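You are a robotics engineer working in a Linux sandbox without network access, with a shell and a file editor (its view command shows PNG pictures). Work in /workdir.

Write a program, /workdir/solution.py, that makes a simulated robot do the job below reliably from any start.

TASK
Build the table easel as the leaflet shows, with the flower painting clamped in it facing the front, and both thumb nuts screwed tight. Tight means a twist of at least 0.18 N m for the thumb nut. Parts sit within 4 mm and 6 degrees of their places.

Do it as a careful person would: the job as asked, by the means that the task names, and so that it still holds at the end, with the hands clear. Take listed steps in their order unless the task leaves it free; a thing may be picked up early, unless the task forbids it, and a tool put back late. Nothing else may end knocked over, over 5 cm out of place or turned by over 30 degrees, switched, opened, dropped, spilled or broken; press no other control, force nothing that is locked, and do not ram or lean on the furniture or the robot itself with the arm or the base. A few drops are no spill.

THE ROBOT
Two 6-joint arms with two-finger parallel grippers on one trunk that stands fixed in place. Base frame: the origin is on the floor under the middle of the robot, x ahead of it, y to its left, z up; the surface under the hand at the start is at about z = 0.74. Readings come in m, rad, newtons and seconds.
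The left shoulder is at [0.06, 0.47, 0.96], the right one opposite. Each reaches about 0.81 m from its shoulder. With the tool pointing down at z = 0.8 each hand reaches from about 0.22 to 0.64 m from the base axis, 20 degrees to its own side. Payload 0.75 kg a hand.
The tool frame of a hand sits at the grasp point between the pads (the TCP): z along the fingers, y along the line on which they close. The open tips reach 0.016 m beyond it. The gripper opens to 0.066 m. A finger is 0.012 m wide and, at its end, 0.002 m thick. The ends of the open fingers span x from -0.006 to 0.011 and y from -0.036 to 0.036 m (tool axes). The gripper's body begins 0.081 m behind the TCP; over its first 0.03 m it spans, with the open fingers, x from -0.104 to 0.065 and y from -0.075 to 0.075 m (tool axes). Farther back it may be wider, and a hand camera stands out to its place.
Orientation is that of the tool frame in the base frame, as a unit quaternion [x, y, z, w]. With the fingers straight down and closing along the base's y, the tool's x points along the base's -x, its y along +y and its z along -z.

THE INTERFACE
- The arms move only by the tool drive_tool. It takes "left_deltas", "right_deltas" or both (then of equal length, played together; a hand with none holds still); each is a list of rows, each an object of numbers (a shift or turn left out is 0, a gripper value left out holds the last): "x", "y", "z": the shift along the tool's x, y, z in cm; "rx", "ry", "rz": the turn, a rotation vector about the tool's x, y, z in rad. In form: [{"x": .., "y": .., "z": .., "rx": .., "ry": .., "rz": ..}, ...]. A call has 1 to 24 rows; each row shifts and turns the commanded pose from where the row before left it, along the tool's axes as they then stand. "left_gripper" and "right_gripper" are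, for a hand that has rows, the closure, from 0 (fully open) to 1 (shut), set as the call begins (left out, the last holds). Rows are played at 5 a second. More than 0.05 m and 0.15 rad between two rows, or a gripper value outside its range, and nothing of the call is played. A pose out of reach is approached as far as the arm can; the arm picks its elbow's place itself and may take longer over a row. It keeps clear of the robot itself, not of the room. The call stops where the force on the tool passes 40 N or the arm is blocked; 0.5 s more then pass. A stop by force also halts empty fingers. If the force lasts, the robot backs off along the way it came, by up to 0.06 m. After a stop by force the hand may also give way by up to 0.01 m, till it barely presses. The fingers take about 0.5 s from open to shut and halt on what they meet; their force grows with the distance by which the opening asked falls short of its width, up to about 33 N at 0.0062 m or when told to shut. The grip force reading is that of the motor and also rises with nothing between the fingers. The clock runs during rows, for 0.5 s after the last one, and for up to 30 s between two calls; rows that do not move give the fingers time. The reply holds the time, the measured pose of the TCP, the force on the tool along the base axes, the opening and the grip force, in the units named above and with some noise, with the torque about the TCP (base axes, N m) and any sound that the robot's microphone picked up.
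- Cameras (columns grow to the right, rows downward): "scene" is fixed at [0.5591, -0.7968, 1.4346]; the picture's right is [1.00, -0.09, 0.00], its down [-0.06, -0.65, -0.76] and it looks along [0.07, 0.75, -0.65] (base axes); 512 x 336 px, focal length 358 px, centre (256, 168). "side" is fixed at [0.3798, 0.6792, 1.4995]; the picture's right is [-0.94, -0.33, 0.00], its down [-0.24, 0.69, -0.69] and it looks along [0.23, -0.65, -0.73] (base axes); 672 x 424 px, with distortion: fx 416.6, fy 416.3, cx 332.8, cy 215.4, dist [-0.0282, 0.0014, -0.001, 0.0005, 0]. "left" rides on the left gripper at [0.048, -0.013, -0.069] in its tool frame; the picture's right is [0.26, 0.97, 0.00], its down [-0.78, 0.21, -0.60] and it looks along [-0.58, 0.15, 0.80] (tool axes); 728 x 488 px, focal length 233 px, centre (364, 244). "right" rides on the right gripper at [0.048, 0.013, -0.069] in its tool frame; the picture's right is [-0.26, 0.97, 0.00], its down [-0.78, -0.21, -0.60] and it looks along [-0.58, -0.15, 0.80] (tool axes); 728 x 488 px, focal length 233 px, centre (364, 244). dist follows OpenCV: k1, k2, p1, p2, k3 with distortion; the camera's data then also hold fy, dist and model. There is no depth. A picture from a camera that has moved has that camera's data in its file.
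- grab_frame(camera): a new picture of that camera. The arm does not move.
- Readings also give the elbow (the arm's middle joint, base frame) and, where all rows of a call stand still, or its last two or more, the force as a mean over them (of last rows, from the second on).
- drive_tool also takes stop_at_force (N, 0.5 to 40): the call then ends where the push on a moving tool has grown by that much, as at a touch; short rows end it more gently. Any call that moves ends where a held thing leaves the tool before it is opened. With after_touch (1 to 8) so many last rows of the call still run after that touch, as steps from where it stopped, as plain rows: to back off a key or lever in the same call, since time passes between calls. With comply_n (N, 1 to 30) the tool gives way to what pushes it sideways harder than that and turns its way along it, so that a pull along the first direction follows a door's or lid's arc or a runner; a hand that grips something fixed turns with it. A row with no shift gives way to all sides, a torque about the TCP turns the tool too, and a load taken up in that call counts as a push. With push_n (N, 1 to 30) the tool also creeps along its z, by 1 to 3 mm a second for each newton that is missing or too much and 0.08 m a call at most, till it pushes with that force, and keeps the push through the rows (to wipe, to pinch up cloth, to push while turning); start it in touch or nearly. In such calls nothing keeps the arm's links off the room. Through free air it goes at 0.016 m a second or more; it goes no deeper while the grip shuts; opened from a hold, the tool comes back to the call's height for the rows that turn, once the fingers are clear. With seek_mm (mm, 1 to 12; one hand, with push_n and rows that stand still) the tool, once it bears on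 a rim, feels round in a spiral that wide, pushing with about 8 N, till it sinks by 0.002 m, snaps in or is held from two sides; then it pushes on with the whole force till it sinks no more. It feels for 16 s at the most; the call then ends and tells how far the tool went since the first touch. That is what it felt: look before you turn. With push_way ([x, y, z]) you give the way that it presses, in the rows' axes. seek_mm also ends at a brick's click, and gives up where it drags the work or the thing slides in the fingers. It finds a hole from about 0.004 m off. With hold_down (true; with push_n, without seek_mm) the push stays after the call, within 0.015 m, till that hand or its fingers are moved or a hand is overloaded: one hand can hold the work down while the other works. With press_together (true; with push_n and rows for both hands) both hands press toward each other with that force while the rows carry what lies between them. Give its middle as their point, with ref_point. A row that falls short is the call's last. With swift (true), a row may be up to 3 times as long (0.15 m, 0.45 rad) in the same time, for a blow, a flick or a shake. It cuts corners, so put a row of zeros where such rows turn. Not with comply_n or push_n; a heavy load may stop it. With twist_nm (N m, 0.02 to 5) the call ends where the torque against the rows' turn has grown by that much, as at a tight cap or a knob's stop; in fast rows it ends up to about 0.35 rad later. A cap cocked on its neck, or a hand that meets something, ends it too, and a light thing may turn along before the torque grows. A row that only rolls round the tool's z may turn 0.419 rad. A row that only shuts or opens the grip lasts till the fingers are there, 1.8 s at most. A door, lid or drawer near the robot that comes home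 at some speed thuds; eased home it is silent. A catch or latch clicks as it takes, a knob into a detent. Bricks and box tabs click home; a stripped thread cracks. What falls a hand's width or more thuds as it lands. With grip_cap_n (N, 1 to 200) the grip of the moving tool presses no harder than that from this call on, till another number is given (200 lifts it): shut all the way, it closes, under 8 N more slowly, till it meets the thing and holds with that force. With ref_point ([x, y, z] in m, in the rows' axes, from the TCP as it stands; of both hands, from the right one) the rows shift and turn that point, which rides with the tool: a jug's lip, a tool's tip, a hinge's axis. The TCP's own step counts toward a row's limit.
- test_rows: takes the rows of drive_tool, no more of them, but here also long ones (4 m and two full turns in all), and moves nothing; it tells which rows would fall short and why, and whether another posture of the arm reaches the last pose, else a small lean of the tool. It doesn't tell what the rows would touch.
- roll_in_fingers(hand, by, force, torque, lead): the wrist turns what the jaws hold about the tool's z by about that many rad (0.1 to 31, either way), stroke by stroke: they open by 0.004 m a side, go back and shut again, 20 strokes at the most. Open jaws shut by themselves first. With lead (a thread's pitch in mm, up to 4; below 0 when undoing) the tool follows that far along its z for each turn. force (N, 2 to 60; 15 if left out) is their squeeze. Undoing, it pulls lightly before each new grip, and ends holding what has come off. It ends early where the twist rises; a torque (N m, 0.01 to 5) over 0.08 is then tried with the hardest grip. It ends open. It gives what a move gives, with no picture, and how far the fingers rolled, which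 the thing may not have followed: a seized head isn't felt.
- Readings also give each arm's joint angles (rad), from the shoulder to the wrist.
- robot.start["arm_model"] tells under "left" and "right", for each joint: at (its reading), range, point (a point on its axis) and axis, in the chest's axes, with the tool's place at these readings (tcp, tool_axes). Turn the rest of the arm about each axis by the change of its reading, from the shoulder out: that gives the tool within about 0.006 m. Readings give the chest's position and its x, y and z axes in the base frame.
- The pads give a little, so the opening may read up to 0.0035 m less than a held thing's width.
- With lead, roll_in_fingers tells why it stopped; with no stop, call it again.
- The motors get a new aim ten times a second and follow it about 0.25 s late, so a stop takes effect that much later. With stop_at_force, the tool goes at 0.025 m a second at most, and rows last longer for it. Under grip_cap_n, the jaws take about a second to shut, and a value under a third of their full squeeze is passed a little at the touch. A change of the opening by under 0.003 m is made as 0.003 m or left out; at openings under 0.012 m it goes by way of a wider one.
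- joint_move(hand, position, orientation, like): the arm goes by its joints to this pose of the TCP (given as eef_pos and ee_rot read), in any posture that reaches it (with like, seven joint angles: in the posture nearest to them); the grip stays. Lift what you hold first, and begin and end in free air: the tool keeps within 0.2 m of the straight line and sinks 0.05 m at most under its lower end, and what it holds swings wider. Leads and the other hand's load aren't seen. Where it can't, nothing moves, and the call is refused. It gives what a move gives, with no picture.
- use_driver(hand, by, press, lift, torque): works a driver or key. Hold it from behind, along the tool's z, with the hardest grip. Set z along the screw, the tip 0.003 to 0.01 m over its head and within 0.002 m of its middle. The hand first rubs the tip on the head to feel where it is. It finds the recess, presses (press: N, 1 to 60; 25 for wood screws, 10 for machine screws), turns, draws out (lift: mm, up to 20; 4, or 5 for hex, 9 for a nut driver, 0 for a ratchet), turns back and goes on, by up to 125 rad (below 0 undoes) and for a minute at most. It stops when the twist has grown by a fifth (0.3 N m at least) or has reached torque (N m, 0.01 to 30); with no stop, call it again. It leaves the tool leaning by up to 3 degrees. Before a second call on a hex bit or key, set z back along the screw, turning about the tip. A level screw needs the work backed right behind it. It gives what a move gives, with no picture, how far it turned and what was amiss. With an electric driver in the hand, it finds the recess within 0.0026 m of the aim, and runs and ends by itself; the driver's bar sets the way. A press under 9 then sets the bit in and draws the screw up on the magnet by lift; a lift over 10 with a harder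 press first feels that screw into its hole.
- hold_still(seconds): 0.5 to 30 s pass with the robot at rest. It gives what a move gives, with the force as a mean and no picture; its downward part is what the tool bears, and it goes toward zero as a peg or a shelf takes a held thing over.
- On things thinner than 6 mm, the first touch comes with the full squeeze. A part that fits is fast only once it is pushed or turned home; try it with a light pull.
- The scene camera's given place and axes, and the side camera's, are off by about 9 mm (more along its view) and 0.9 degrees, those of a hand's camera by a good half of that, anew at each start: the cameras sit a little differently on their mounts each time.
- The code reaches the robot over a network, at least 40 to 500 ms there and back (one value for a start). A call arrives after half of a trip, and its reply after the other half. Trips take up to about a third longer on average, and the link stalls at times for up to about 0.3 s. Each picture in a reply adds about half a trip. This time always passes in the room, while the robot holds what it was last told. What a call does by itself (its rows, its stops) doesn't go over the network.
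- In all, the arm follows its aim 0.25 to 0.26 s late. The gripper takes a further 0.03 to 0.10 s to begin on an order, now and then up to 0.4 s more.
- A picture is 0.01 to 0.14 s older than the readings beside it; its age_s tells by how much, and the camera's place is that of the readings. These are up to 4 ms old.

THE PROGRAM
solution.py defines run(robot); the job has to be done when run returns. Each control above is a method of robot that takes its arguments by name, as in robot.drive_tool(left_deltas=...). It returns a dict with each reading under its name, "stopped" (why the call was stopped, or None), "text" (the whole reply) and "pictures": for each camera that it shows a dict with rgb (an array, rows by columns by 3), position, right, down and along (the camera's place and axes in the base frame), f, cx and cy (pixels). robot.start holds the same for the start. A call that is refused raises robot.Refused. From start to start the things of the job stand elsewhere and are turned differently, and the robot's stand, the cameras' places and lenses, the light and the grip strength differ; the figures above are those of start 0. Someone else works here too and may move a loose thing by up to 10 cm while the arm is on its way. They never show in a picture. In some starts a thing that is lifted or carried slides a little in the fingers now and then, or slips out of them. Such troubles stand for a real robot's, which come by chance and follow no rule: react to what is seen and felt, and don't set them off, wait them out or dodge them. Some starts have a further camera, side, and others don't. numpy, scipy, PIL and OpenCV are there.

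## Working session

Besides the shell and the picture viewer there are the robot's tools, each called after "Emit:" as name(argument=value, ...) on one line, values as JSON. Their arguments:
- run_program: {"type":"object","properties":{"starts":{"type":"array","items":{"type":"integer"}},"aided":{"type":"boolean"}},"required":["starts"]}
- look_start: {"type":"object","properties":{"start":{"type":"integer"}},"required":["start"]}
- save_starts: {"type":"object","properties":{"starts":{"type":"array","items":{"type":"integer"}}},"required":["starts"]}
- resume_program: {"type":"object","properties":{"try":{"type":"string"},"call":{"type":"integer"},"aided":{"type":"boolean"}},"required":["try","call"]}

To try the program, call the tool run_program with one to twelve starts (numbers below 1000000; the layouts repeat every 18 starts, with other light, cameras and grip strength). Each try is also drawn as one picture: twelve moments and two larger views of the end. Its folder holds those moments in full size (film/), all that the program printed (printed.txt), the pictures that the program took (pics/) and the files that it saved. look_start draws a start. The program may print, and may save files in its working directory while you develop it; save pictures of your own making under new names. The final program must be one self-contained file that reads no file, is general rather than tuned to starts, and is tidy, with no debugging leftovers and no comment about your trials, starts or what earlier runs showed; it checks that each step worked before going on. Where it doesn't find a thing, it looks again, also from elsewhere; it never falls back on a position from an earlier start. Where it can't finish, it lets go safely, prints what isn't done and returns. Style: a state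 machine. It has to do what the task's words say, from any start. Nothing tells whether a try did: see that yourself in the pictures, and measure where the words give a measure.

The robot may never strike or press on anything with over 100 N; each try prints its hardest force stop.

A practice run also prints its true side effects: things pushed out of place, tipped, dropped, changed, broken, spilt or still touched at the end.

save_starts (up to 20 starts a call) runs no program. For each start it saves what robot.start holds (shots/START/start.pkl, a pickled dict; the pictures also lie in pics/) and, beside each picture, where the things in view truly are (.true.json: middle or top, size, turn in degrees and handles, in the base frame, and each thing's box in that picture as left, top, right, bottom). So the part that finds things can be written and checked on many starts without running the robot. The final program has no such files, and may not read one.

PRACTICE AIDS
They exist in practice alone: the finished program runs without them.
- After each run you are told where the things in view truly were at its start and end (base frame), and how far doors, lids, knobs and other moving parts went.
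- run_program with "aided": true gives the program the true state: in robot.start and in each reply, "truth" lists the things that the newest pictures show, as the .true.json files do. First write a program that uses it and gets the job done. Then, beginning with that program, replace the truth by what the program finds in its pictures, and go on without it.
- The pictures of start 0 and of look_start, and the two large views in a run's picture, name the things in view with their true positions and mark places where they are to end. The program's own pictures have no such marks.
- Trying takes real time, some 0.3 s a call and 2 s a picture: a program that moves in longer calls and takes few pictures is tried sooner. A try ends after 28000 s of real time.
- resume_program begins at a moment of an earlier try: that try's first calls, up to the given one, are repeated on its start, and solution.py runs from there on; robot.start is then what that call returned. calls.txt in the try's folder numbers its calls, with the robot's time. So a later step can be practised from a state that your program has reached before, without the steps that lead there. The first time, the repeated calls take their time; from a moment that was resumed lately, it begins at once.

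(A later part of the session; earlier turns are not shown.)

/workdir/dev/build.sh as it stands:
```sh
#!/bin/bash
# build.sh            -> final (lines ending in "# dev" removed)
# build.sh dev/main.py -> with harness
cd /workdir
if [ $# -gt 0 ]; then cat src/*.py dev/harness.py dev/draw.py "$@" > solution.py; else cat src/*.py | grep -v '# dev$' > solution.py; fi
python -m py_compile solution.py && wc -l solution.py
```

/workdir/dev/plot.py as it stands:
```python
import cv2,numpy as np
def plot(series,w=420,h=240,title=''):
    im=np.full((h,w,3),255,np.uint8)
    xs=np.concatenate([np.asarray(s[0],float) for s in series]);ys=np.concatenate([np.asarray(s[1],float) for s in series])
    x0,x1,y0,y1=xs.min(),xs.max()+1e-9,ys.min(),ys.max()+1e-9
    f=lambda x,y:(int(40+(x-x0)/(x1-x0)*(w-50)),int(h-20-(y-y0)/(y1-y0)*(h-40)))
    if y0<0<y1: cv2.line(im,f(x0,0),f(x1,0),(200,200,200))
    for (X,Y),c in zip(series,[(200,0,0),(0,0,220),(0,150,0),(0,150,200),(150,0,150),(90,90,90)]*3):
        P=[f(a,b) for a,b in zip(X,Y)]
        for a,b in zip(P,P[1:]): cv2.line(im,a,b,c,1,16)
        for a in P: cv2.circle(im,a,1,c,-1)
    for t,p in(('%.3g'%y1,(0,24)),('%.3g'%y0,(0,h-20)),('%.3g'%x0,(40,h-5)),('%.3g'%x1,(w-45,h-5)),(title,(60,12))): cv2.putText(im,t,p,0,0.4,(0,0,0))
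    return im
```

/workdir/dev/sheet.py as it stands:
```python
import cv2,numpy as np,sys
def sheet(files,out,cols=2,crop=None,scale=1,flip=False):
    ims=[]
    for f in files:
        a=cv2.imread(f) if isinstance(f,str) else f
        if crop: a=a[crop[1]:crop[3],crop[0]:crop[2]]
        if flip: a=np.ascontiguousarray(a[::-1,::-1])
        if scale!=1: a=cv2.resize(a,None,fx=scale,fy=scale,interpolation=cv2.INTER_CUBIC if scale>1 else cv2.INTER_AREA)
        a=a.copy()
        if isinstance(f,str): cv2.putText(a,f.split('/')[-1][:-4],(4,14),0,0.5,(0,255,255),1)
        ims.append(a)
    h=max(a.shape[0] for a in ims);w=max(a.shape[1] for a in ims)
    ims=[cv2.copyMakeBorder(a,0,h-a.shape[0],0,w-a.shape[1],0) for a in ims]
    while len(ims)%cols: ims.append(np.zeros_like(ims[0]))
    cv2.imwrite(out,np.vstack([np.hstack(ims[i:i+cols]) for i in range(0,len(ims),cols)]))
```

```bash
cd /workdir && ls runs/059_start322 | grep -v "^cp_\|jpg$" | head -20; cat dev/harness.py dev/main.py; cat dev/off.py | head -60
```

```text
calls.txt
film
film.png
log.txt
pics
printed.txt
replies.pkl
solution.py


# ================================================================ DEV HARNESS (not part of the final program)
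import pickle, time, os, sys, traceback, io
np.set_printoptions(precision=1, suppress=True, linewidth=170)
_LOG = open('log.txt', 'a') if not globals().get('OFFLINE') else sys.stdout
_ROBOT = [None]
def log(*a):
    r = _ROBOT[0]
    a = [round(float(x), 2) if isinstance(x, (float, np.floating)) else x for x in a]
    print('[%d]' % (r.count if r else 0), *a, file=_LOG, flush=True)
def mm(T): return np.r_[T[:3, 3] * 1000, rotvec(T[:3, :3]) / DEG].round(1)
class Spy:
    def __init__(s, robot, count=0):
        s.robot, s.start, s.Refused, s.count, s.last = robot, robot.start, robot.Refused, count, robot.start
        s.out = open('replies.pkl', 'wb') if not globals().get('OFFLINE') else None
        s.store('start', {}, robot.start); _ROBOT[0] = s; s.truth = robot.start.get('truth')
    def store(s, name, kw, r):
        s.key = _key(r)
        if s.out is None: return
        r = dict(r)
        if r.get('pictures'):
            r['pictures'] = {c: dict(p, rgb=cv2.imencode('.png', p['rgb'], [cv2.IMWRITE_PNG_COMPRESSION, 1])[1]) for c, p in r['pictures'].items()}
        pickle.dump((s.count, name, kw, r), s.out); s.out.flush()
    def __getattr__(s, name):
        f = getattr(s.robot, name)
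        def call(**kw):
            r = f(**kw); s.count += 1; s.store(name, kw, r)
            if 'truth' in r: s.truth = r['truth']
            if 'time_s' in r: s.last = r
            if r.get('stopped') or any('out of reach' in k for k in r): log('STOP', name, r.get('stopped') or [k for k in r if 'out of reach' in k])
            if any('sound' in k or 'hear' in k or 'microphone' in k for k in r): log('SOUND', {k: v for k, v in r.items() if 'sound' in k or 'hear' in k or 'microphone' in k})
            return r
        return call
_SHAPES = {k: v for k, v in list(globals().items()) if isinstance(v, Shape)}
class _P(pickle.Pickler):
    def persistent_id(s, o):
        if isinstance(o, Spy): return ('robot',)
        if isinstance(o, Shape):
            for k, v in _SHAPES.items():
                if v is o: return ('shape', k)
            for k, v in FINGERS.items():
                if v is o: return ('finger', k)
        if isinstance(o, type) and globals().get(o.__name__) is o and o.__module__ == Body.__module__: return ('class', o.__name__)
class _U(pickle.Unpickler):
    def persistent_load(s, k):
        return _ROBOT[0] if k[0] == 'robot' else FINGERS[k[1]] if k[0] == 'finger' else globals()[k[1]]
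def _key(r):
    return 'left_eef_pos' in r and '_'.join('%d' % round(1e4 * v) for v in [r['time_s'] / 1000, *r['left_eef_pos'], *r['right_eef_pos']])
def checkpoint(obj, name):
    if globals().get('OFFLINE'): return
    if not _ROBOT[0].key: _ROBOT[0].hold_still(seconds=0.5)
    with open('cp_%04d_%s@%s.pkl' % (_ROBOT[0].count, name, _ROBOT[0].key), 'wb') as f: _P(f).dump(obj)
def resumed(robot):
    """(spy, state or None)"""
    import glob
    if robot.start.get('time_s') == 0: return Spy(robot), None
    vec = lambda k: np.array(k.split('_'), float) * [3, 1, 1, 1, 1, 1, 1]
    found = glob.glob('/workdir/runs/*/cp_*@*.pkl')
    d = {f: round(norm(vec(f.split('@')[1][:-4]) - vec(_key(robot.start)))) for f in found}
    f = min(found, key=lambda f: (d[f], os.path.dirname(f), os.path.getmtime(f)))
    assert d[f] < 40, ('no checkpoint for this moment', f, d[f])
    spy = Spy(robot, int(os.path.basename(f)[3:7])); log('resumed', f, d[f])
    return spy, restore(f)
def snap(name, views, world, scale=1, cols=2, at=None, half=100, **kw):
    ims = []
    for v in views:
        crop = None
        if at is not None:
            c = np.clip(v.project(at[:3])[0], half, v.size - half); crop = (c[0] - half, c[1] - half, c[0] + half, c[1] + half)
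        ims.append(draw(v, world.known(), scale, crop=crop, **kw))
    if not ims: return
    h = min(i.shape[0] for i in ims)
    cv2.imwrite('%04d_%s.jpg' % (_ROBOT[0].count, name), np.hstack([i[:h] for i in ims]))
def restore(path):
    with open(path, 'rb') as f: return _U(f).load()
_view = Arm.view
def _numbered(s):
    v = _view(s); v.n = _ROBOT[0].count; return v
Arm.view = _numbered
def refresh(E):
    """new static part data into a restored world"""
    fresh = World(); names = [p.name for p in fresh.parts]; E.world.parts.sort(key=lambda p: names.index(p.name))
    for k, v in fresh.__dict__.items(): E.world.__dict__.setdefault(k, v)
    for p, n in zip(E.world.parts, fresh.parts):
        for k, v in n.__dict__.items():
            if k in ('grips', 'alike', 'rests', 'shape', 'material', 'fit', 'play', 'halves', 'leans') or k not in p.__dict__: setattr(p, k, v)
    for a in E.arms:
        out, sight = (unit([1, -k * np.sign(a.chain.shoulder[1]), 0]) for k in (0.25, 1.6))
        a.rest = a.chain.solve(pose(a.chain.shoulder + 0.33 * out + 0.08 * Z, np.column_stack([-sight, np.cross(sight, -Z), -Z])))[0]
        c = Chain(_START0['arm_model'][a.side], np.zeros(3)); a.chain.low, a.chain.high = c.low, c.high
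_START0 = pickle.load(open('/workdir/shots/0/start.pkl', 'rb'))

_refresh = refresh
def refresh(E):
    _refresh(E)
    if isinstance(E, Job):
        for k, v in dict(regrasps=0, wound=0.0, pokes=0, counter=np.zeros(3), all_pokes=0, inspected=False, sought=[], aside=np.eye(4)).items(): E.__dict__.setdefault(k, v)
        E.world.__dict__.pop("table", None)
        if E.world.edge is None and E.world.home is not None: E.world.edge = E.world.home[0, 3] - 0.19
def run(robot):
    robot, job = resumed(robot)
    stop = open('/workdir/dev/stop.txt').read().split()
    if job is None: job = Job(robot)
    else: refresh(job)
    first = True; before = job.setbacks; t0 = time.process_time()
    while job.state:
        name = '%s%d' % (job.state, 10 - len(job.steps))
        if name in stop and not first: break
        if job.setbacks - before > int(stop[0]): break
        if job.state != 'turn_nut': log('==', name, 't=%d' % job.left.time)
        job.step()
        first = False
        if job.state in ('choose', 'recover', 'enter', 'release', 'carry', 'set_down', 'inspect') or job.state == 'turn_nut' and job.strokes % 8 == 0:
            keep = job.views; job.views = job.views[:0 if all(p.T is not None for p in job.world.parts) else 30]
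            for v in job.views: v.__dict__.pop('image', None)
            checkpoint(job, '%s%d' % (job.state, 10 - len(job.steps))); job.views = keep
    log('END', job.state, 'setbacks', job.setbacks, 't=%d' % job.left.time, 'cpu %d' % (time.process_time() - t0))
"""Offline: load src + harness; replies(run) ; replay(run, checkpoint)"""
import sys,pickle,glob,json,time,os
sys.path.insert(0,'/workdir/dev')
from sheet import sheet
from plot import plot
OFFLINE=True
for _f in sorted(glob.glob('/workdir/src/*.py'))+['/workdir/dev/harness.py','/workdir/dev/draw.py']:
    exec(compile(open(_f).read(),_f,'exec'),globals())
def rundir(run): return sorted(glob.glob(f'/workdir/runs/*{run}'))[-1]
def replies(run):
    out={}
    with open(rundir(run)+'/replies.pkl','rb') as f:
        while True:
            try: n,name,kw,r=pickle.load(f)
            except (EOFError,pickle.UnpicklingError): return out
            out[n]=(name,kw,r)
def decode(r):
    r=dict(r)
    if r.get('pictures'): r['pictures']={c:dict(p,rgb=cv2.imdecode(p['rgb'],1)) for c,p in r['pictures'].items()}
    return r
class Done(BaseException): pass
class Fake:
    class Refused(Exception): pass
    def __init__(s,run,n=None,until=None):
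        s.R=replies(run);s.n=min(s.R) if n is None else n;s.start=decode(s.R[min(s.R)][2]);s.until=until or max(s.R)
    def __getattr__(s,name):
        def call(**kw):
            s.n+=1
            if s.n>s.until: raise Done(f'end {s.n}')
            if s.R[s.n][0]!=name: raise Done(f'diverged at {s.n}: {name} vs {s.R[s.n][0]}')
            return decode(s.R[s.n][2])
        return call
def load_cp(run,name,until=None):
    p=sorted(glob.glob(rundir(run)+f'/cp_*{name}*.pkl'))[-1];n=int(os.path.basename(p)[3:7])
    Spy(Fake(run,n,until),n);return restore(p)
def truth_of(start):
    T={}
    for f in glob.glob(f'/workdir/shots/{start%18}/pics/*.true.json'):
        for t in json.load(open(f))['things']: T[(t['name'],tuple(t['centre']))]=t
    return list(T.values())
```

```bash
cd /workdir && dev/build.sh dev/main.py && cat dev/stop.txt
```

```text
2831 solution.py
14
```

Emit:
run_program(starts=[330,331,332,333,334,335,336,337,338,339,340,341], aided=true)

```text
start 330: the program ran to its end; ended at 2915 s after 1307 calls; force stops 0; side effects: none; picture: runs/060_start330/film.png
truly, at the start (base frame, m): easel upright middle [0.552, -0.249, 0.763], turned 175.0 degrees; stop pin middle [0.465, -0.12, 0.766], turned 158.0 degrees; easel upright middle [0.616, -0.255, 0.763], turned 175.0 degrees; stop pin middle [0.436, -0.226, 0.757], turned 144.0 degrees; easel ledge middle [0.461, 0.364, 0.761], turned 80.0 degrees; flower painting middle [0.661, 0.3, 0.808], turned -97.0 degrees; canvas clamp middle [0.547, 0.315, 0.757], turned -97.0 degrees; head rail middle [0.613, 0.306, 0.755], turned -97.0 degrees; thumb nut middle [0.481, -0.268, 0.756], turned 85.0 degrees; thumb nut middle [0.463, -0.318, 0.756], turned 160.0 degrees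; upright board middle [0.544, -0.248, 0.754], turned -95.0 degrees; rail board middle [0.558, 0.313, 0.754], turned -97.0 degrees; easel base middle [0.594, 0.045, 0.765], turned -90.0 degrees
truly, at the end (base frame, m): easel upright middle [0.543, 0.095, 0.875], turned -67.0 degrees; stop pin middle [0.584, -0.017, 0.815], turned -66.0 degrees; easel upright middle [0.59, -0.015, 0.875], turned -67.0 degrees; stop pin middle [0.537, 0.092, 0.815], turned 112.0 degrees; easel ledge middle [0.56, 0.037, 0.834], turned -67.0 degrees; flower painting middle [0.551, 0.034, 0.895], turned -67.0 degrees; canvas clamp middle [0.56, 0.037, 0.958], turned -67.0 degrees; head rail middle [0.567, 0.04, 0.987], turned -67.0 degrees; thumb nut middle [0.543, 0.095, 1.002], turned 134.0 degrees; thumb nut middle [0.59, -0.015, 1.002], turned 126.0 degrees; rail board middle [0.558, 0.313, 0.754], turned -97.0 degrees; upright board middle [0.545, -0.248, 0.754], turned -95.0 degrees
take: the head rail has left the fingers
The easel is built and both thumb nuts are tight.

start 331: the program ran to its end; ended at 2604 s after 1195 calls; force stops 0; side effects: none; picture: runs/060_start331/film.png
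truly, at the start (base frame, m): easel upright middle [0.437, -0.217, 0.763], turned -179.0 degrees; stop pin middle [0.34, -0.133, 0.767], turned 177.0 degrees; easel upright middle [0.501, -0.216, 0.763], turned -179.0 degrees; stop pin middle [0.556, -0.184, 0.757], turned 32.0 degrees; easel ledge middle [0.349, 0.332, 0.761], turned -91.0 degrees; flower painting middle [0.545, 0.328, 0.808], turned -91.0 degrees; canvas clamp middle [0.43, 0.331, 0.757], turned -91.0 degrees; head rail middle [0.496, 0.329, 0.755], turned -91.0 degrees; thumb nut middle [0.382, -0.23, 0.756], turned 49.0 degrees; thumb nut middle [0.381, -0.357, 0.756], turned -18.0 degrees; upright board middle [0.429, -0.217, 0.754], turned -89.0 degrees; easel base middle [0.494, 0.045, 0.765], turned -90.0 degrees; rail board middle [0.44, 0.33, 0.754], turned -91.0 degrees
truly, at the end (base frame, m): easel upright middle [0.48, 0.111, 0.876], turned -70.0 degrees; stop pin middle [0.516, -0.003, 0.815], turned -55.0 degrees; easel upright middle [0.521, -0.001, 0.876], turned -70.0 degrees; stop pin middle [0.475, 0.109, 0.815], turned 111.0 degrees; easel ledge middle [0.494, 0.052, 0.834], turned -70.0 degrees; flower painting middle [0.483, 0.048, 0.895], turned -70.0 degrees; canvas clamp middle [0.493, 0.052, 0.958], turned -70.0 degrees; head rail middle [0.5, 0.055, 0.987], turned -70.0 degrees; thumb nut middle [0.52, -0.002, 1.002], turned -32.0 degrees; thumb nut middle [0.479, 0.111, 1.002], turned -154.0 degrees; rail board middle [0.44, 0.33, 0.754], turned -91.0 degrees; upright board middle [0.429, -0.217, 0.754], turned -89.0 degrees; cork ring middle [0.659, 0.355, 0.744], turned 90.0 degrees; cork ring middle [0.644, 0.275, 0.744], turned 90.0 degrees; peg picture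 board middle [0.694, -0.415, 0.754], turned -90.0 degrees
check: the painting is not in its place
take: the thumb nut is no longer where it was
The easel is built and both thumb nuts are tight.

start 332: the program ran to its end; ended at 2630 s after 1208 calls; force stops 0; side effects: none; picture: runs/060_start332/film.png
truly, at the start (base frame, m): easel upright middle [0.453, -0.244, 0.763], turned 178.0 degrees; stop pin middle [0.345, -0.107, 0.757], turned 118.0 degrees; easel upright middle [0.517, -0.247, 0.763], turned 178.0 degrees; stop pin middle [0.553, -0.173, 0.757], turned 151.0 degrees; easel ledge middle [0.341, 0.279, 0.759], turned 90.0 degrees; flower painting middle [0.577, 0.28, 0.808], turned -89.0 degrees; canvas clamp middle [0.462, 0.279, 0.757], turned -89.0 degrees; head rail middle [0.528, 0.28, 0.755], turned -89.0 degrees; thumb nut middle [0.382, -0.265, 0.756], turned 88.0 degrees; thumb nut middle [0.392, -0.351, 0.756], turned 60.0 degrees; upright board middle [0.445, -0.243, 0.754], turned -92.0 degrees; easel base middle [0.494, 0.045, 0.765], turned -90.0 degrees; rail board middle [0.472, 0.279, 0.754], turned -89.0 degrees
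truly, at the end (base frame, m): easel upright middle [0.489, 0.098, 0.876], turned -71.0 degrees; stop pin middle [0.484, 0.096, 0.815], turned -69.0 degrees; easel upright middle [0.527, -0.016, 0.876], turned -72.0 degrees; stop pin middle [0.521, -0.018, 0.815], turned -84.0 degrees; easel ledge middle [0.501, 0.038, 0.834], turned -72.0 degrees; flower painting middle [0.491, 0.035, 0.895], turned -72.0 degrees; canvas clamp middle [0.5, 0.038, 0.958], turned -72.0 degrees; head rail middle [0.507, 0.04, 0.987], turned -72.0 degrees; thumb nut middle [0.526, -0.016, 1.002], turned -32.0 degrees; thumb nut middle [0.489, 0.097, 1.002], turned -26.0 degrees; rail board middle [0.47, 0.279, 0.754], turned -90.0 degrees; upright board middle [0.445, -0.243, 0.754], turned -92.0 degrees; cork ring middle [0.659, 0.355, 0.744], turned 90.0 degrees; cork ring middle [0.644, 0.275, 0.744], turned 90.0 degrees; peg picture board middle [0.694, -0.415, 0.754], turned -90.0 degrees
take: the thumb nut is no longer where it was
The easel is built and both thumb nuts are tight.

start 333: the program ran to its end; ended at 3155 s after 1412 calls; force stops 0; side effects: none; picture: runs/060_start333/film.png
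truly, at the start (base frame, m): easel upright middle [0.551, -0.247, 0.763], turned -177.0 degrees; stop pin middle [0.505, -0.123, 0.765], turned 23.0 degrees; easel upright middle [0.615, -0.244, 0.763], turned -177.0 degrees; stop pin middle [0.649, -0.205, 0.757], turned 13.0 degrees; easel ledge middle [0.459, 0.276, 0.761], turned -76.0 degrees; flower painting middle [0.666, 0.317, 0.808], turned -91.0 degrees; canvas clamp middle [0.551, 0.319, 0.757], turned -91.0 degrees; head rail middle [0.617, 0.318, 0.755], turned -91.0 degrees; thumb nut middle [0.476, -0.264, 0.756], turned 35.0 degrees; thumb nut middle [0.47, -0.329, 0.756], turned 157.0 degrees; upright board middle [0.543, -0.247, 0.754], turned -87.0 degrees; easel base middle [0.594, 0.045, 0.765], turned -90.0 degrees; rail board middle [0.561, 0.319, 0.754], turned -91.0 degrees
truly, at the end (base frame, m): easel upright middle [0.548, 0.099, 0.875], turned -66.0 degrees; stop pin middle [0.543, 0.096, 0.815], turned 111.0 degrees; easel upright middle [0.597, -0.01, 0.875], turned -66.0 degrees; stop pin middle [0.591, -0.013, 0.815], turned 111.0 degrees; easel ledge middle [0.566, 0.041, 0.834], turned -66.0 degrees; flower painting middle [0.556, 0.038, 0.895], turned -66.0 degrees; canvas clamp middle [0.565, 0.041, 0.958], turned -66.0 degrees; head rail middle [0.572, 0.044, 0.987], turned -66.0 degrees; thumb nut middle [0.596, -0.011, 1.002], turned 12.0 degrees; thumb nut middle [0.548, 0.099, 1.002], turned 71.0 degrees; rail board middle [0.561, 0.319, 0.754], turned -91.0 degrees; upright board middle [0.543, -0.247, 0.754], turned -87.0 degrees
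The easel is built and both thumb nuts are tight.

start 334: the program ran to its end; ended at 2742 s after 1140 calls; force stops 0; side effects: none; picture: runs/060_start334/film.png
truly, at the start (base frame, m): easel upright middle [0.443, -0.295, 0.763], turned -172.0 degrees; stop pin middle [0.464, -0.129, 0.757], turned 75.0 degrees; easel upright middle [0.507, -0.286, 0.763], turned -172.0 degrees; stop pin middle [0.532, -0.241, 0.757], turned 173.0 degrees; easel ledge middle [0.38, 0.303, 0.761], turned -92.0 degrees; flower painting middle [0.576, 0.296, 0.808], turned -92.0 degrees; canvas clamp middle [0.447, 0.304, 0.757], turned -92.0 degrees; head rail middle [0.527, 0.298, 0.755], turned -92.0 degrees; thumb nut middle [0.359, -0.325, 0.756], turned -137.0 degrees; thumb nut middle [0.387, -0.396, 0.756], turned 98.0 degrees; upright board middle [0.435, -0.295, 0.754], turned -82.0 degrees; easel base middle [0.494, -0.005, 0.765], turned -90.0 degrees; rail board middle [0.471, 0.3, 0.754], turned -92.0 degrees
truly, at the end (base frame, m): easel upright middle [0.477, 0.066, 0.875], turned -70.0 degrees; stop pin middle [0.471, 0.063, 0.815], turned 110.0 degrees; easel upright middle [0.518, -0.047, 0.875], turned -71.0 degrees; stop pin middle [0.512, -0.049, 0.815], turned -68.0 degrees; easel ledge middle [0.491, 0.007, 0.834], turned -70.0 degrees; flower painting middle [0.482, 0.003, 0.895], turned -70.0 degrees; canvas clamp middle [0.491, 0.007, 0.958], turned -70.0 degrees; head rail middle [0.498, 0.009, 0.987], turned -70.0 degrees; thumb nut middle [0.477, 0.066, 1.002], turned 76.0 degrees; thumb nut middle [0.518, -0.047, 1.002], turned -80.0 degrees; upright board middle [0.435, -0.295, 0.754], turned -82.0 degrees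; rail board middle [0.471, 0.3, 0.754], turned -92.0 degrees; cork ring middle [0.659, 0.305, 0.744], turned 90.0 degrees; cork ring middle [0.644, 0.225, 0.744], turned 90.0 degrees; peg picture board middle [0.694, -0.465, 0.754], turned -90.0 degrees
The easel is built and both thumb nuts are tight.

start 335: the program ran to its end; ended at 2833 s after 1274 calls; force stops 0; side effects: none; picture: runs/060_start335/film.png
truly, at the start (base frame, m): easel upright middle [0.516, -0.319, 0.763], turned 178.0 degrees; stop pin middle [0.399, -0.28, 0.757], turned -124.0 degrees; easel upright middle [0.58, -0.321, 0.763], turned 178.0 degrees; stop pin middle [0.48, -0.196, 0.765], turned 159.0 degrees; easel ledge middle [0.413, 0.18, 0.761], turned -89.0 degrees; flower painting middle [0.609, 0.182, 0.808], turned -89.0 degrees; canvas clamp middle [0.494, 0.181, 0.757], turned -89.0 degrees; head rail middle [0.561, 0.182, 0.755], turned -89.0 degrees; thumb nut middle [0.446, -0.341, 0.756], turned 88.0 degrees; thumb nut middle [0.427, -0.462, 0.754], turned 134.0 degrees; upright board middle [0.508, -0.318, 0.754], turned -92.0 degrees; rail board middle [0.505, 0.181, 0.754], turned -89.0 degrees; easel base middle [0.544, -0.055, 0.765], turned -90.0 degrees
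truly, at the end (base frame, m): easel upright middle [0.521, 0.009, 0.875], turned -77.0 degrees; stop pin middle [0.515, 0.008, 0.815], turned -66.0 degrees; easel upright middle [0.547, -0.108, 0.875], turned -78.0 degrees; stop pin middle [0.541, -0.109, 0.815], turned 113.0 degrees; easel ledge middle [0.527, -0.051, 0.834], turned -77.0 degrees; flower painting middle [0.519, -0.053, 0.895], turned -77.0 degrees; canvas clamp middle [0.527, -0.051, 0.958], turned -77.0 degrees; head rail middle [0.535, -0.049, 0.987], turned -77.0 degrees; thumb nut middle [0.548, -0.108, 1.002], turned -26.0 degrees; thumb nut middle [0.521, 0.009, 1.002], turned -82.0 degrees; upright board middle [0.508, -0.318, 0.754], turned -92.0 degrees; rail board middle [0.504, 0.181, 0.754], turned -89.0 degrees
take: the thumb nut has left the fingers
The easel is built and both thumb nuts are tight.

start 336: the program ran to its end; ended at 2711 s after 1284 calls; force stops 0; side effects: none; picture: runs/060_start336/film.png
truly, at the start (base frame, m): easel upright middle [0.516, -0.196, 0.763], turned -178.0 degrees; stop pin middle [0.4, -0.057, 0.757], turned -5.0 degrees; easel upright middle [0.58, -0.195, 0.763], turned -178.0 degrees; stop pin middle [0.455, -0.237, 0.765], turned -160.0 degrees; easel ledge middle [0.428, 0.352, 0.761], turned -96.0 degrees; flower painting middle [0.623, 0.332, 0.808], turned -96.0 degrees; canvas clamp middle [0.508, 0.344, 0.757], turned -96.0 degrees; head rail middle [0.574, 0.337, 0.755], turned -96.0 degrees; thumb nut middle [0.437, -0.189, 0.756], turned 115.0 degrees; thumb nut middle [0.424, -0.291, 0.756], turned 18.0 degrees; upright board middle [0.508, -0.196, 0.754], turned -88.0 degrees; easel base middle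 [0.544, 0.095, 0.765], turned -90.0 degrees; rail board middle [0.519, 0.343, 0.754], turned -96.0 degrees; violet print cap middle [0.709, 0.235, 0.746], turned -90.0 degrees; cork ring middle [0.694, 0.325, 0.744], turned 90.0 degrees
truly, at the end (base frame, m): easel upright middle [0.518, 0.147, 0.875], turned -72.0 degrees; stop pin middle [0.512, 0.145, 0.815], turned -68.0 degrees; easel upright middle [0.554, 0.032, 0.875], turned -73.0 degrees; stop pin middle [0.547, 0.03, 0.815], turned -73.0 degrees; easel ledge middle [0.529, 0.087, 0.834], turned -73.0 degrees; flower painting middle [0.521, 0.082, 0.895], turned -73.0 degrees; canvas clamp middle [0.529, 0.087, 0.958], turned -73.0 degrees; head rail middle [0.536, 0.089, 0.987], turned -72.0 degrees; thumb nut middle [0.553, 0.032, 1.002], turned 47.0 degrees; thumb nut middle [0.518, 0.146, 1.002], turned 138.0 degrees; rail board middle [0.519, 0.343, 0.754], turned -96.0 degrees; upright board middle [0.508, -0.196, 0.754], turned -88.0 degrees; cork ring middle [0.694, 0.325, 0.744], turned 90.0 degrees; easel base middle [0.531, 0.088, 0.765], turned -73.0 degrees; cork ring middle [0.709, 0.405, 0.744], turned 90.0 degrees
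The easel is built and both thumb nuts are tight.

start 337: the program ran to its end; ended at 3161 s after 1477 calls; force stops 0; side effects: none; picture: runs/060_start337/film.png
truly, at the start (base frame, m): easel upright middle [0.551, -0.219, 0.763], turned 178.0 degrees; stop pin middle [0.444, -0.34, 0.765], turned 129.0 degrees; easel upright middle [0.615, -0.222, 0.763], turned 178.0 degrees; stop pin middle [0.507, -0.426, 0.746], turned 1.0 degrees; easel ledge middle [0.474, 0.314, 0.761], turned -98.0 degrees; flower painting middle [0.668, 0.287, 0.808], turned -98.0 degrees; canvas clamp middle [0.554, 0.303, 0.757], turned -98.0 degrees; head rail middle [0.623, 0.342, 0.755], turned 87.0 degrees; thumb nut middle [0.495, -0.229, 0.756], turned 105.0 degrees; thumb nut middle [0.482, -0.284, 0.756], turned -33.0 degrees; rail board middle [0.565, 0.302, 0.754], turned -98.0 degrees; easel base middle [0.594, 0.045, 0.765], turned -90.0 degrees; upright board middle [0.543, -0.218, 0.754], turned -92.0 degrees; violet print cap middle [0.759, 0.185, 0.746], turned -90.0 degrees; cork ring middle [0.744, 0.275, 0.744], turned 90.0 degrees
truly, at the end (base frame, m): easel upright middle [0.558, 0.117, 0.875], turned -70.0 degrees; stop pin middle [0.552, 0.115, 0.815], turned 110.0 degrees; easel upright middle [0.599, 0.005, 0.875], turned -70.0 degrees; stop pin middle [0.593, 0.003, 0.815], turned 110.0 degrees; easel ledge middle [0.571, 0.059, 0.834], turned -70.0 degrees; flower painting middle [0.563, 0.054, 0.895], turned -70.0 degrees; canvas clamp middle [0.571, 0.059, 0.958], turned -70.0 degrees; head rail middle [0.578, 0.061, 0.987], turned 110.0 degrees; thumb nut middle [0.599, 0.005, 1.002], turned 48.0 degrees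; thumb nut middle [0.558, 0.117, 1.002], turned 120.0 degrees; rail board middle [0.568, 0.301, 0.754], turned -96.0 degrees; upright board middle [0.543, -0.218, 0.754], turned -92.0 degrees
The painting is not quite in its place.
The easel is built and both thumb nuts are tight.

start 338: the program ran to its end; ended at 2679 s after 1239 calls; force stops 0; side effects: none; picture: runs/060_start338/film.png
truly, at the start (base frame, m): easel upright middle [0.553, -0.296, 0.763], turned -177.0 degrees; stop pin middle [0.521, -0.293, 0.754], turned 43.0 degrees; easel upright middle [0.617, -0.293, 0.763], turned -177.0 degrees; stop pin middle [0.448, -0.244, 0.765], turned 172.0 degrees; easel ledge middle [0.487, 0.232, 0.761], turned 82.0 degrees; flower painting middle [0.687, 0.278, 0.808], turned -87.0 degrees; canvas clamp middle [0.572, 0.273, 0.757], turned -87.0 degrees; head rail middle [0.638, 0.276, 0.755], turned -87.0 degrees; thumb nut middle [0.489, -0.343, 0.756], turned -130.0 degrees; thumb nut middle [0.488, -0.392, 0.756], turned 93.0 degrees; easel base middle [0.594, -0.005, 0.765], turned -90.0 degrees; rail board middle [0.582, 0.273, 0.754], turned -87.0 degrees; upright board middle [0.545, -0.296, 0.754], turned -87.0 degrees; cork ring middle [0.744, 0.225, 0.744], turned 90.0 degrees; violet print cap middle [0.759, 0.135, 0.746], turned -90.0 degrees
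truly, at the end (base frame, m): easel upright middle [0.545, 0.07, 0.876], turned -65.0 degrees; stop pin middle [0.589, -0.041, 0.815], turned -67.0 degrees; easel upright middle [0.594, -0.039, 0.876], turned -66.0 degrees; stop pin middle [0.54, 0.068, 0.815], turned -51.0 degrees; easel ledge middle [0.563, 0.013, 0.834], turned -66.0 degrees; flower painting middle [0.554, 0.008, 0.894], turned -66.0 degrees; canvas clamp middle [0.562, 0.012, 0.958], turned -66.0 degrees; head rail middle [0.569, 0.015, 0.987], turned -65.0 degrees; thumb nut middle [0.593, -0.039, 1.002], turned -119.0 degrees; thumb nut middle [0.544, 0.069, 1.002], turned 66.0 degrees; upright board middle [0.545, -0.296, 0.754], turned -87.0 degrees; rail board middle [0.583, 0.274, 0.754], turned -86.0 degrees
The easel is built and both thumb nuts are tight.

start 339: the program ran to its end; ended at 2966 s after 1307 calls; force stops 0; side effects: none; picture: runs/060_start339/film.png
truly, at the start (base frame, m): easel upright middle [0.493, -0.327, 0.763], turned 177.0 degrees; stop pin middle [0.391, -0.244, 0.765], turned -105.0 degrees; easel upright middle [0.557, -0.33, 0.763], turned 177.0 degrees; stop pin middle [0.604, -0.399, 0.757], turned -4.0 degrees; easel ledge middle [0.433, 0.174, 0.761], turned 95.0 degrees; flower painting middle [0.625, 0.207, 0.808], turned -89.0 degrees; canvas clamp middle [0.51, 0.204, 0.757], turned -89.0 degrees; head rail middle [0.588, 0.231, 0.755], turned 94.0 degrees; thumb nut middle [0.422, -0.347, 0.756], turned 87.0 degrees; thumb nut middle [0.434, -0.416, 0.756], turned -33.0 degrees; easel base middle [0.544, -0.055, 0.765], turned -90.0 degrees; upright board middle [0.485, -0.326, 0.754], turned -93.0 degrees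; rail board middle [0.521, 0.204, 0.754], turned -89.0 degrees; violet bottle cap middle [0.681, -0.184, 0.746], turned -21.0 degrees; violet print cap middle [0.709, 0.085, 0.746], turned -90.0 degrees; cork ring middle [0.694, 0.175, 0.744], turned 90.0 degrees
truly, at the end (base frame, m): easel upright middle [0.554, -0.091, 0.875], turned -70.0 degrees; easel upright middle [0.511, 0.021, 0.875], turned -69.0 degrees; stop pin middle [0.504, 0.018, 0.815], turned -57.0 degrees; easel ledge middle [0.525, -0.038, 0.834], turned -69.0 degrees; flower painting middle [0.517, -0.04, 0.895], turned -69.0 degrees; canvas clamp middle [0.525, -0.038, 0.958], turned -69.0 degrees; head rail middle [0.532, -0.035, 0.987], turned 111.0 degrees; thumb nut middle [0.554, -0.091, 1.002], turned -21.0 degrees; thumb nut middle [0.511, 0.021, 1.002], turned 140.0 degrees; upright board middle [0.485, -0.326, 0.754], turned -93.0 degrees; rail board middle [0.52, 0.204, 0.754], turned -88.0 degrees
The easel is built and both thumb nuts are tight.

start 340: the program ran to its end; ended at 3492 s after 1409 calls; force stops 0; side effects: none; picture: runs/060_start340/film.png
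truly, at the start (base frame, m): easel upright middle [0.554, -0.351, 0.763], turned -177.0 degrees; stop pin middle [0.515, -0.235, 0.755], turned -90.0 degrees; easel upright middle [0.618, -0.347, 0.763], turned -177.0 degrees; stop pin middle [0.446, -0.409, 0.757], turned 127.0 degrees; easel ledge middle [0.46, 0.316, 0.761], turned -72.0 degrees; flower painting middle [0.675, 0.248, 0.808], turned -87.0 degrees; canvas clamp middle [0.56, 0.241, 0.757], turned -87.0 degrees; head rail middle [0.626, 0.245, 0.755], turned -87.0 degrees; thumb nut middle [0.482, -0.352, 0.756], turned 73.0 degrees; thumb nut middle [0.508, -0.473, 0.756], turned -125.0 degrees; easel base middle [0.594, -0.055, 0.765], turned -90.0 degrees; rail board middle [0.571, 0.242, 0.754], turned -87.0 degrees; upright board middle [0.546, -0.351, 0.754], turned -87.0 degrees
truly, at the end (base frame, m): easel upright middle [0.536, 0.014, 0.876], turned -66.0 degrees; stop pin middle [0.578, -0.097, 0.815], turned -72.0 degrees; easel upright middle [0.583, -0.095, 0.876], turned -67.0 degrees; stop pin middle [0.53, 0.012, 0.815], turned -67.0 degrees; easel ledge middle [0.553, -0.043, 0.834], turned -67.0 degrees; flower painting middle [0.543, -0.048, 0.894], turned -67.0 degrees; canvas clamp middle [0.552, -0.044, 0.958], turned -67.0 degrees; head rail middle [0.559, -0.041, 0.987], turned -67.0 degrees; thumb nut middle [0.582, -0.096, 1.002], turned 156.0 degrees; thumb nut middle [0.535, 0.014, 1.002], turned -158.0 degrees; upright board middle [0.546, -0.351, 0.754], turned -87.0 degrees; rail board middle [0.572, 0.242, 0.754], turned -86.0 degrees
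take: the upright has left the fingers
The easel is built and both thumb nuts are tight.

start 341: the program ran to its end; ended at 2865 s after 1226 calls; force stops 0; side effects: none; picture: runs/060_start341/film.png
truly, at the start (base frame, m): easel upright middle [0.515, -0.232, 0.763], turned 178.0 degrees; stop pin middle [0.446, -0.212, 0.765], turned 174.0 degrees; easel upright middle [0.579, -0.234, 0.763], turned 178.0 degrees; stop pin middle [0.399, -0.279, 0.757], turned -80.0 degrees; easel ledge middle [0.433, 0.303, 0.761], turned -93.0 degrees; flower painting middle [0.629, 0.291, 0.808], turned -93.0 degrees; canvas clamp middle [0.514, 0.298, 0.757], turned -93.0 degrees; head rail middle [0.581, 0.294, 0.755], turned -93.0 degrees; thumb nut middle [0.452, -0.302, 0.756], turned -138.0 degrees; thumb nut middle [0.441, -0.367, 0.756], turned 104.0 degrees; easel base middle [0.544, 0.045, 0.765], turned -90.0 degrees; upright board middle [0.507, -0.231, 0.754], turned -92.0 degrees; rail board middle [0.525, 0.298, 0.754], turned -93.0 degrees
truly, at the end (base frame, m): easel upright middle [0.519, 0.103, 0.875], turned -73.0 degrees; stop pin middle [0.548, -0.013, 0.815], turned -69.0 degrees; easel upright middle [0.554, -0.012, 0.875], turned -74.0 degrees; stop pin middle [0.513, 0.101, 0.815], turned 105.0 degrees; easel ledge middle [0.529, 0.043, 0.834], turned -73.0 degrees; flower painting middle [0.52, 0.042, 0.895], turned -73.0 degrees; canvas clamp middle [0.529, 0.043, 0.958], turned -73.0 degrees; head rail middle [0.536, 0.046, 0.987], turned -73.0 degrees; thumb nut middle [0.554, -0.012, 1.002], turned -118.0 degrees; thumb nut middle [0.518, 0.103, 1.002], turned -12.0 degrees; rail board middle [0.524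, 0.298, 0.754], turned -94.0 degrees; upright board middle [0.507, -0.231, 0.754], turned -92.0 degrees; cork ring middle [0.709, 0.355, 0.744], turned 90.0 degrees; cork ring middle [0.694, 0.275, 0.744], turned 90.0 degrees
The clamp is not quite in its place.
The easel is built and both thumb nuts are tight.
```

```bash
cd /workdir; for s in 337 341 339; do echo == $s; n=$(grep -n "== inspect" runs/060_start$s/log.txt | head -1 | cut -d: -f1); sed -n "$((n)),\$p" runs/060_start$s/log.txt | cut -c1-170; done; grep "locate painting" runs/060_start*/log.txt | cut -c1-120
```

```text
== 337
[1427] == inspect10 t=2993
[1432] locate painting 0 0.83 79 [-0.2 -1.5 -4.   0.2 -0.7 -0.1]
[1432] locate ledge 0 0.72 335 [ 0.4  0.   0.4  0.1 -1.7  0.1]
[1432] locate clamp 0 0.8 218 [-1.  -0.3 -3.  -0.2  5.9 -1.5]
[1432] locate upright 1 0.02 9 [ 0.4 -0.  -0.1 -0.  -0.5 -0.2]
[1432] locate upright -1 0.04 21 [-0.   0.  -0.1 -0.  -0.5 -0.2]
[1432] locate head rail 0 0.67 211 [ 0.4  0.5 -0.1 -0.1 -0.6 -0.8]
[1432] locate thumb nut 1 0.92 34 [-0.5 -0.7 -0.2  0.2  0.3  0.1]
[1432] locate thumb nut -1 0.94 51 [ 0.5  0.5 -0.2  0.4 -0.   0.1]
[1433] == choose10 t=3009
[1433] == see_pin10 t=3009
[1437] sight [0.72, 0.72, 0.72]
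[1437] pin 1 left 0.92 0.25 [-10.    8.7   1.6] ([0.9], ([0.572, 0.06], -71.0))
[1439] == choose10 t=3042
[1439] == see_pin10 t=3042
[1443] sight [0.63, 0.63, 0.62]
[1443] pin -1 right 0.95 1.75 [-10.  -10.8   0.7] ([2.8], ([0.572, 0.06], -71.0))
[1443] == press_pin10 t=3056
[1443] poke -1 right 2.38 [-0.  0. -1.  0.  1.  0.  1.  0. -0.]
[1450]   wide [0.45, 0.34]
[1452]   wide [0.4, 0.3]
[1453]   poke 10.0 [-11.3   0.4  -1.4]
[1454]   poke 7.56 [-6.9 -1.1 -0.3]
[1455]   poke 5.12 [-6.  -1.1 -1.2]
[1456]   poke 2.69 [-3.6  0.4  0.5]
[1457]   poke 0.25 [-2.3  2.  -0.2]
[1458]   stir 1.5 [-2.   2.  -0.4]
[1459]   stir 3.0 [-0.5  0.6 -0. ]
[1460]   stir 3.0 [1.  1.  0.2]
[1461]   stir 3.0 [2.4 0.3 0.4]
[1465] == see_pin10 t=3110
[1469] sight [0.62, 0.63, 0.63]
[1469] pin -1 right 0.9 0.0 [-10.7 -10.3   0.7] ([0.6], ([0.574, 0.06], -70.0))
[1472] == choose10 t=3139
[1472] == see_pin10 t=3139
[1475] sight [0.65, 0.65, 0.65]
[1475] pin 1 left 0.94 0.25 [-9.2  9.   0.7] ([0.9], ([0.574, 0.06], -70.0))
[1477] == choose10 t=3161
[1477] == finish10 t=3161
[1477] END None setbacks 0 t=3161 cpu 286
== 341
[1184] == inspect10 t=2732
[1190] locate painting 0 0.8 91 [-0.6  1.3 -0.6 -0.1 -0.9 -0.2]
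[1190] locate ledge 0 0.73 332 [ 0.6  0.   0.3  0.  -1.6  0. ]
[1190] locate clamp 0 0.83 244 [-1.4 -0.1 -3.4  0.1  6.2  0.7]
[1190] locate upright 1 0.03 16 [ 0.1 -0.  -0.2 -0.1 -0.1  0. ]
[1190] locate upright -1 0.0 8 [ 0.2  0.  -0.1 -0.  -0.1  0.2]
[1190] locate head rail 0 0.83 210 [ 0.7  0.2  0.1 -0.1 -0.5 -0.3]
[1190] locate thumb nut 1 0.95 56 [-0.1  0.  -0.1 -0.3  0.2  0.1]
[1190] locate thumb nut -1 0.91 29 [ 0.2  0.3  0.2  0.1  0.  -0. ]
[1191] == choose10 t=2749
[1191] == see_pin10 t=2749
[1194] sight [0.61, 0.61, 0.61]
[1194] pin 1 left 0.94 2.0 [-10.6   9.6   2. ] ([1.7], ([0.531, 0.044], -72.0))
[1194] == press_pin10 t=2764
[1194] poke 1 left 3.12 [-0.  0. -1.  0.  1.  0.  1.  0. -0.]
[1204]   poke 10.0 [-11.3  -1.2   0.6]
[1205]   poke 7.62 [-7.   0.6 -0.2]
[1206]   poke 5.25 [-6.2  0.5 -1.3]
[1207]   poke 2.88 [-2.4  0.6  0.7]
[1208]   poke 0.5 [-1.5 -0.8 -0.2]
[1209]   stir 1.5 [-0.3  0.5  0. ]
[1210]   stir 1.5 [ 0.5 -0.1  0.2]
[1211]   stir 3.0 [2.1 0.1 0.8]
[1216] == see_pin10 t=2821
[1219] sight [0.65, 0.66, 0.65]
[1219] pin 1 left 0.91 0.0 [-11.6  12.    2.8] ([0.5], ([0.532, 0.044], -73.0))
[1221] == choose10 t=2844
[1221] == see_pin10 t=2844
[1224] sight [0.61, 0.61, 0.61]
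[1224] pin -1 right 0.82 0.25 [-10.5 -10.3   0.8] ([0.4], ([0.532, 0.044], -73.0))
[1226] == choose10 t=2864
[1226] == finish10 t=2864
[1226] END None setbacks 0 t=2864 cpu 184
== 339
[1266] == inspect10 t=2839
[1272] locate painting 0 0.7 79 [-0.2  0.2 -0.1  0.1 -0.3  0.2]
[1272] locate ledge 0 0.75 316 [ 0.6 -0.  -0.   0.4 -0.9  0.3]
[1272] locate clamp 0 0.8 228 [-0.5  0.7 -1.3  0.1  2.7 -0.8]
[1272] locate upright -1 0.02 11 [-0.2 -0.   0.1 -0.2  0.1 -0.1]
[1272] locate upright 1 0.03 10 [ 0.1 -0.  -0.2 -0.2  0.1 -0.1]
[1272] locate head rail 0 0.62 101 [ 0.3  0.3 -0.   0.   0.6 -0.3]
[1272] locate thumb nut 1 0.89 25 [ 0.  -0.1  0.2 -0.2  0.   0. ]
[1272] locate thumb nut -1 0.85 24 [-0.1 -0.2 -0.3 -0.4  0.4 -0. ]
[1273] == choose10 t=2858
[1273] == see_pin10 t=2858
[1276] sight [0.71, 0.7, 0.7]
[1276] pin 1 left 0.94 0.25 [-11.   12.9   1.9] ([0.5], ([0.526, -0.037], -70.0))
[1278] == choose10 t=2885
[1278] == see_pin10 t=2885
[1281] sight [0.66, 0.65, 0.66]
[1281] pin -1 right 0.86 2.0 [-10.2 -11.3   1.5] ([2.5], ([0.526, -0.037], -70.0))
[1281] == press_pin10 t=2893
[1281] poke -1 right 2.41 [-0.  -0.3 -1.  -0.   1.  -0.3  1.   0.  -0. ]
[1291]   poke 10.0 [-10.4   0.1   0.3]
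[1292]   poke 7.62 [-9.1  0.7  0.3]
[1293]   poke 5.25 [-7.   0.4  0.2]
[1294]   poke 2.88 [-3.5 -0.9  0.2]
[1295]   poke 0.5 [-1.5  0.1  0.3]
[1296]   stir 1.5 [-0.1 -0.3  1.1]
[1297]   stir 1.5 [ 1.5 -0.2  1.5]
[1298]   stir 1.5 [ 2.8 -0.5  1.5]
[1302] == see_pin10 t=2946
[1305] sight [0.69, 0.67, 0.67]
[1305] pin -1 right 0.81 0.0 [-10.8 -10.3   0.4] ([-0.5], ([0.527, -0.037], -69.0))
[1307] == choose10 t=2966
[1307] == finish10 t=2966
[1307] END None setbacks 0 t=2966 cpu 209
runs/060_start330/log.txt:[521] locate painting 0 0.57 229 [ 0.4  1.6 -1.6  1.  -0.8  0. ]
runs/060_start330/log.txt:[531] locate painting 0 0.77 191 [ 0.3  1.3  0.2  0.  -1.6 -0.1]
runs/060_start330/log.txt:[1275] locate painting 0 0.73 68 [-0.2  0.8 -0.   0.  -0.6  0.4]
runs/060_start331/log.txt:[531] locate painting 0 0.24 246 [ 0.5 -4.2 11.5  2.9 -0.5 -1. ]
runs/060_start331/log.txt:[541] locate painting 0 0.87 281 [-0.9  3.2  0.   0.1 -2.1  0.2]
runs/060_start331/log.txt:[573] locate painting 0 0.22 200 [ 0.4  0.5 -1.4  1.  -0.6 -2.1]
runs/060_start331/log.txt:[581] locate painting 0 0.95 252 [-1.1 -0.3  0.3 -0.1 -2.  -0.1]
runs/060_start331/log.txt:[1182] locate painting 0 0.61 63 [-1.2 -0.4 -0.7  0.1 -1.3  0.6]
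runs/060_start332/log.txt:[512] locate painting 0 0.65 201 [ 0.2  1.1 -3.1  2.3 -0.5 -0.5]
runs/060_start332/log.txt:[521] locate painting 0 0.94 264 [-0.4 -0.1  0.4  0.  -0.8  0. ]
runs/060_start332/log.txt:[1197] locate painting 0 0.84 71 [-1.1 -0.2 -0.8  0.  -1.1  0. ]
runs/060_start333/log.txt:[548] locate painting 0 0.71 227 [-0.7 -0.2 -1.9  0.5 -0.2  0.2]
runs/060_start333/log.txt:[558] locate painting 0 0.9 230 [ 0.6 -0.2  0.4  0.1 -2.4  0.4]
runs/060_start333/log.txt:[1375] locate painting 0 0.68 85 [-1.1  0.2 -0.3 -0.4 -0.6 -0.1]
runs/060_start334/log.txt:[508] locate painting 0 0.62 237 [ 0.1  0.6 -2.   1.3 -0.4 -0.8]
runs/060_start334/log.txt:[518] locate painting 0 0.91 240 [-1.4 -0.7  0.4 -0.  -1.3 -0.2]
runs/060_start334/log.txt:[1101] locate painting 0 0.73 76 [-1.3 -0.3 -0.6  0.1 -1.   0.1]
runs/060_start335/log.txt:[537] locate painting 0 0.89 173 [-0.7  0.  -0.5 -0.1 -0.4  0.4]
runs/060_start335/log.txt:[547] locate painting 0 0.9 222 [ 0.  -0.3  0.4  0.2 -1.7  0.4]
runs/060_start335/log.txt:[1263] locate painting 0 0.68 81 [-0.5 -0.3 -4.  -0.1 -0.7 -0. ]
runs/060_start336/log.txt:[512] locate painting 0 0.72 224 [ 1.6 -0.4 -4.  -1.2 -0.8  0.2]
runs/060_start336/log.txt:[522] locate painting 0 0.88 272 [ 0.2 -2.   0.5  0.  -1.2 -0.4]
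runs/060_start336/log.txt:[1272] locate painting 0 0.71 76 [-0.6 -2.3  0.1  0.  -0.5 -0.3]
runs/060_start337/log.txt:[553] locate painting 0 0.84 149 [ 0.5 -0.8 -0.2  0.4 -0.6 -0.6]
runs/060_start337/log.txt:[563] locate painting 0 0.84 189 [ 1.3 -1.   0.2  0.1 -1.8 -0.1]
runs/060_start337/log.txt:[1432] locate painting 0 0.83 79 [-0.2 -1.5 -4.   0.2 -0.7 -0.1]
runs/060_start338/log.txt:[544] locate painting 0 0.85 185 [-1.3 -0.9 -0.6 -0.1  0.3 -0.2]
runs/060_start338/log.txt:[554] locate painting 0 0.94 222 [-0.3 -0.8  0.3  0.1 -1.4 -0.2]
runs/060_start338/log.txt:[1226] locate painting 0 0.57 74 [-1.1 -0.6 -0.7  0.1 -1.2 -0.5]
runs/060_start339/log.txt:[621] locate painting 0 0.79 148 [ 0.2 -0.4 -0.3 -0.  -0.6  0.1]
runs/060_start339/log.txt:[631] locate painting 0 0.88 258 [ 0.7 -0.9  0.3 -0.  -1.6  0. ]
runs/060_start339/log.txt:[1272] locate painting 0 0.7 79 [-0.2  0.2 -0.1  0.1 -0.3  0.2]
runs/060_start340/log.txt:[585] locate painting 0 0.72 120 [-0.2 -0.2 -0.3 -0.3 -0.3 -0.3]
runs/060_start340/log.txt:[595] locate painting 0 0.72 199 [-0.1 -0.4  0.1 -0.  -1.5 -0.4]
runs/060_start340/log.txt:[1398] locate painting 0 0.61 68 [-1.2 -0.5 -1.2 -0.1 -0.9 -0.6]
runs/060_start341/log.txt:[546] locate painting 0 0.73 219 [ 2.4  1.1 -2.5  0.8 -1.  -0. ]
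runs/060_start341/log.txt:[557] locate painting 0 0.93 286 [ 0.   1.3  0.4 -0.1 -1.1 -0. ]
runs/060_start341/log.txt:[1190] locate painting 0 0.8 91 [-0.6  1.3 -0.6 -0.1 -0.9 -0.2]
```

View /workdir/runs/060_start339/film.png

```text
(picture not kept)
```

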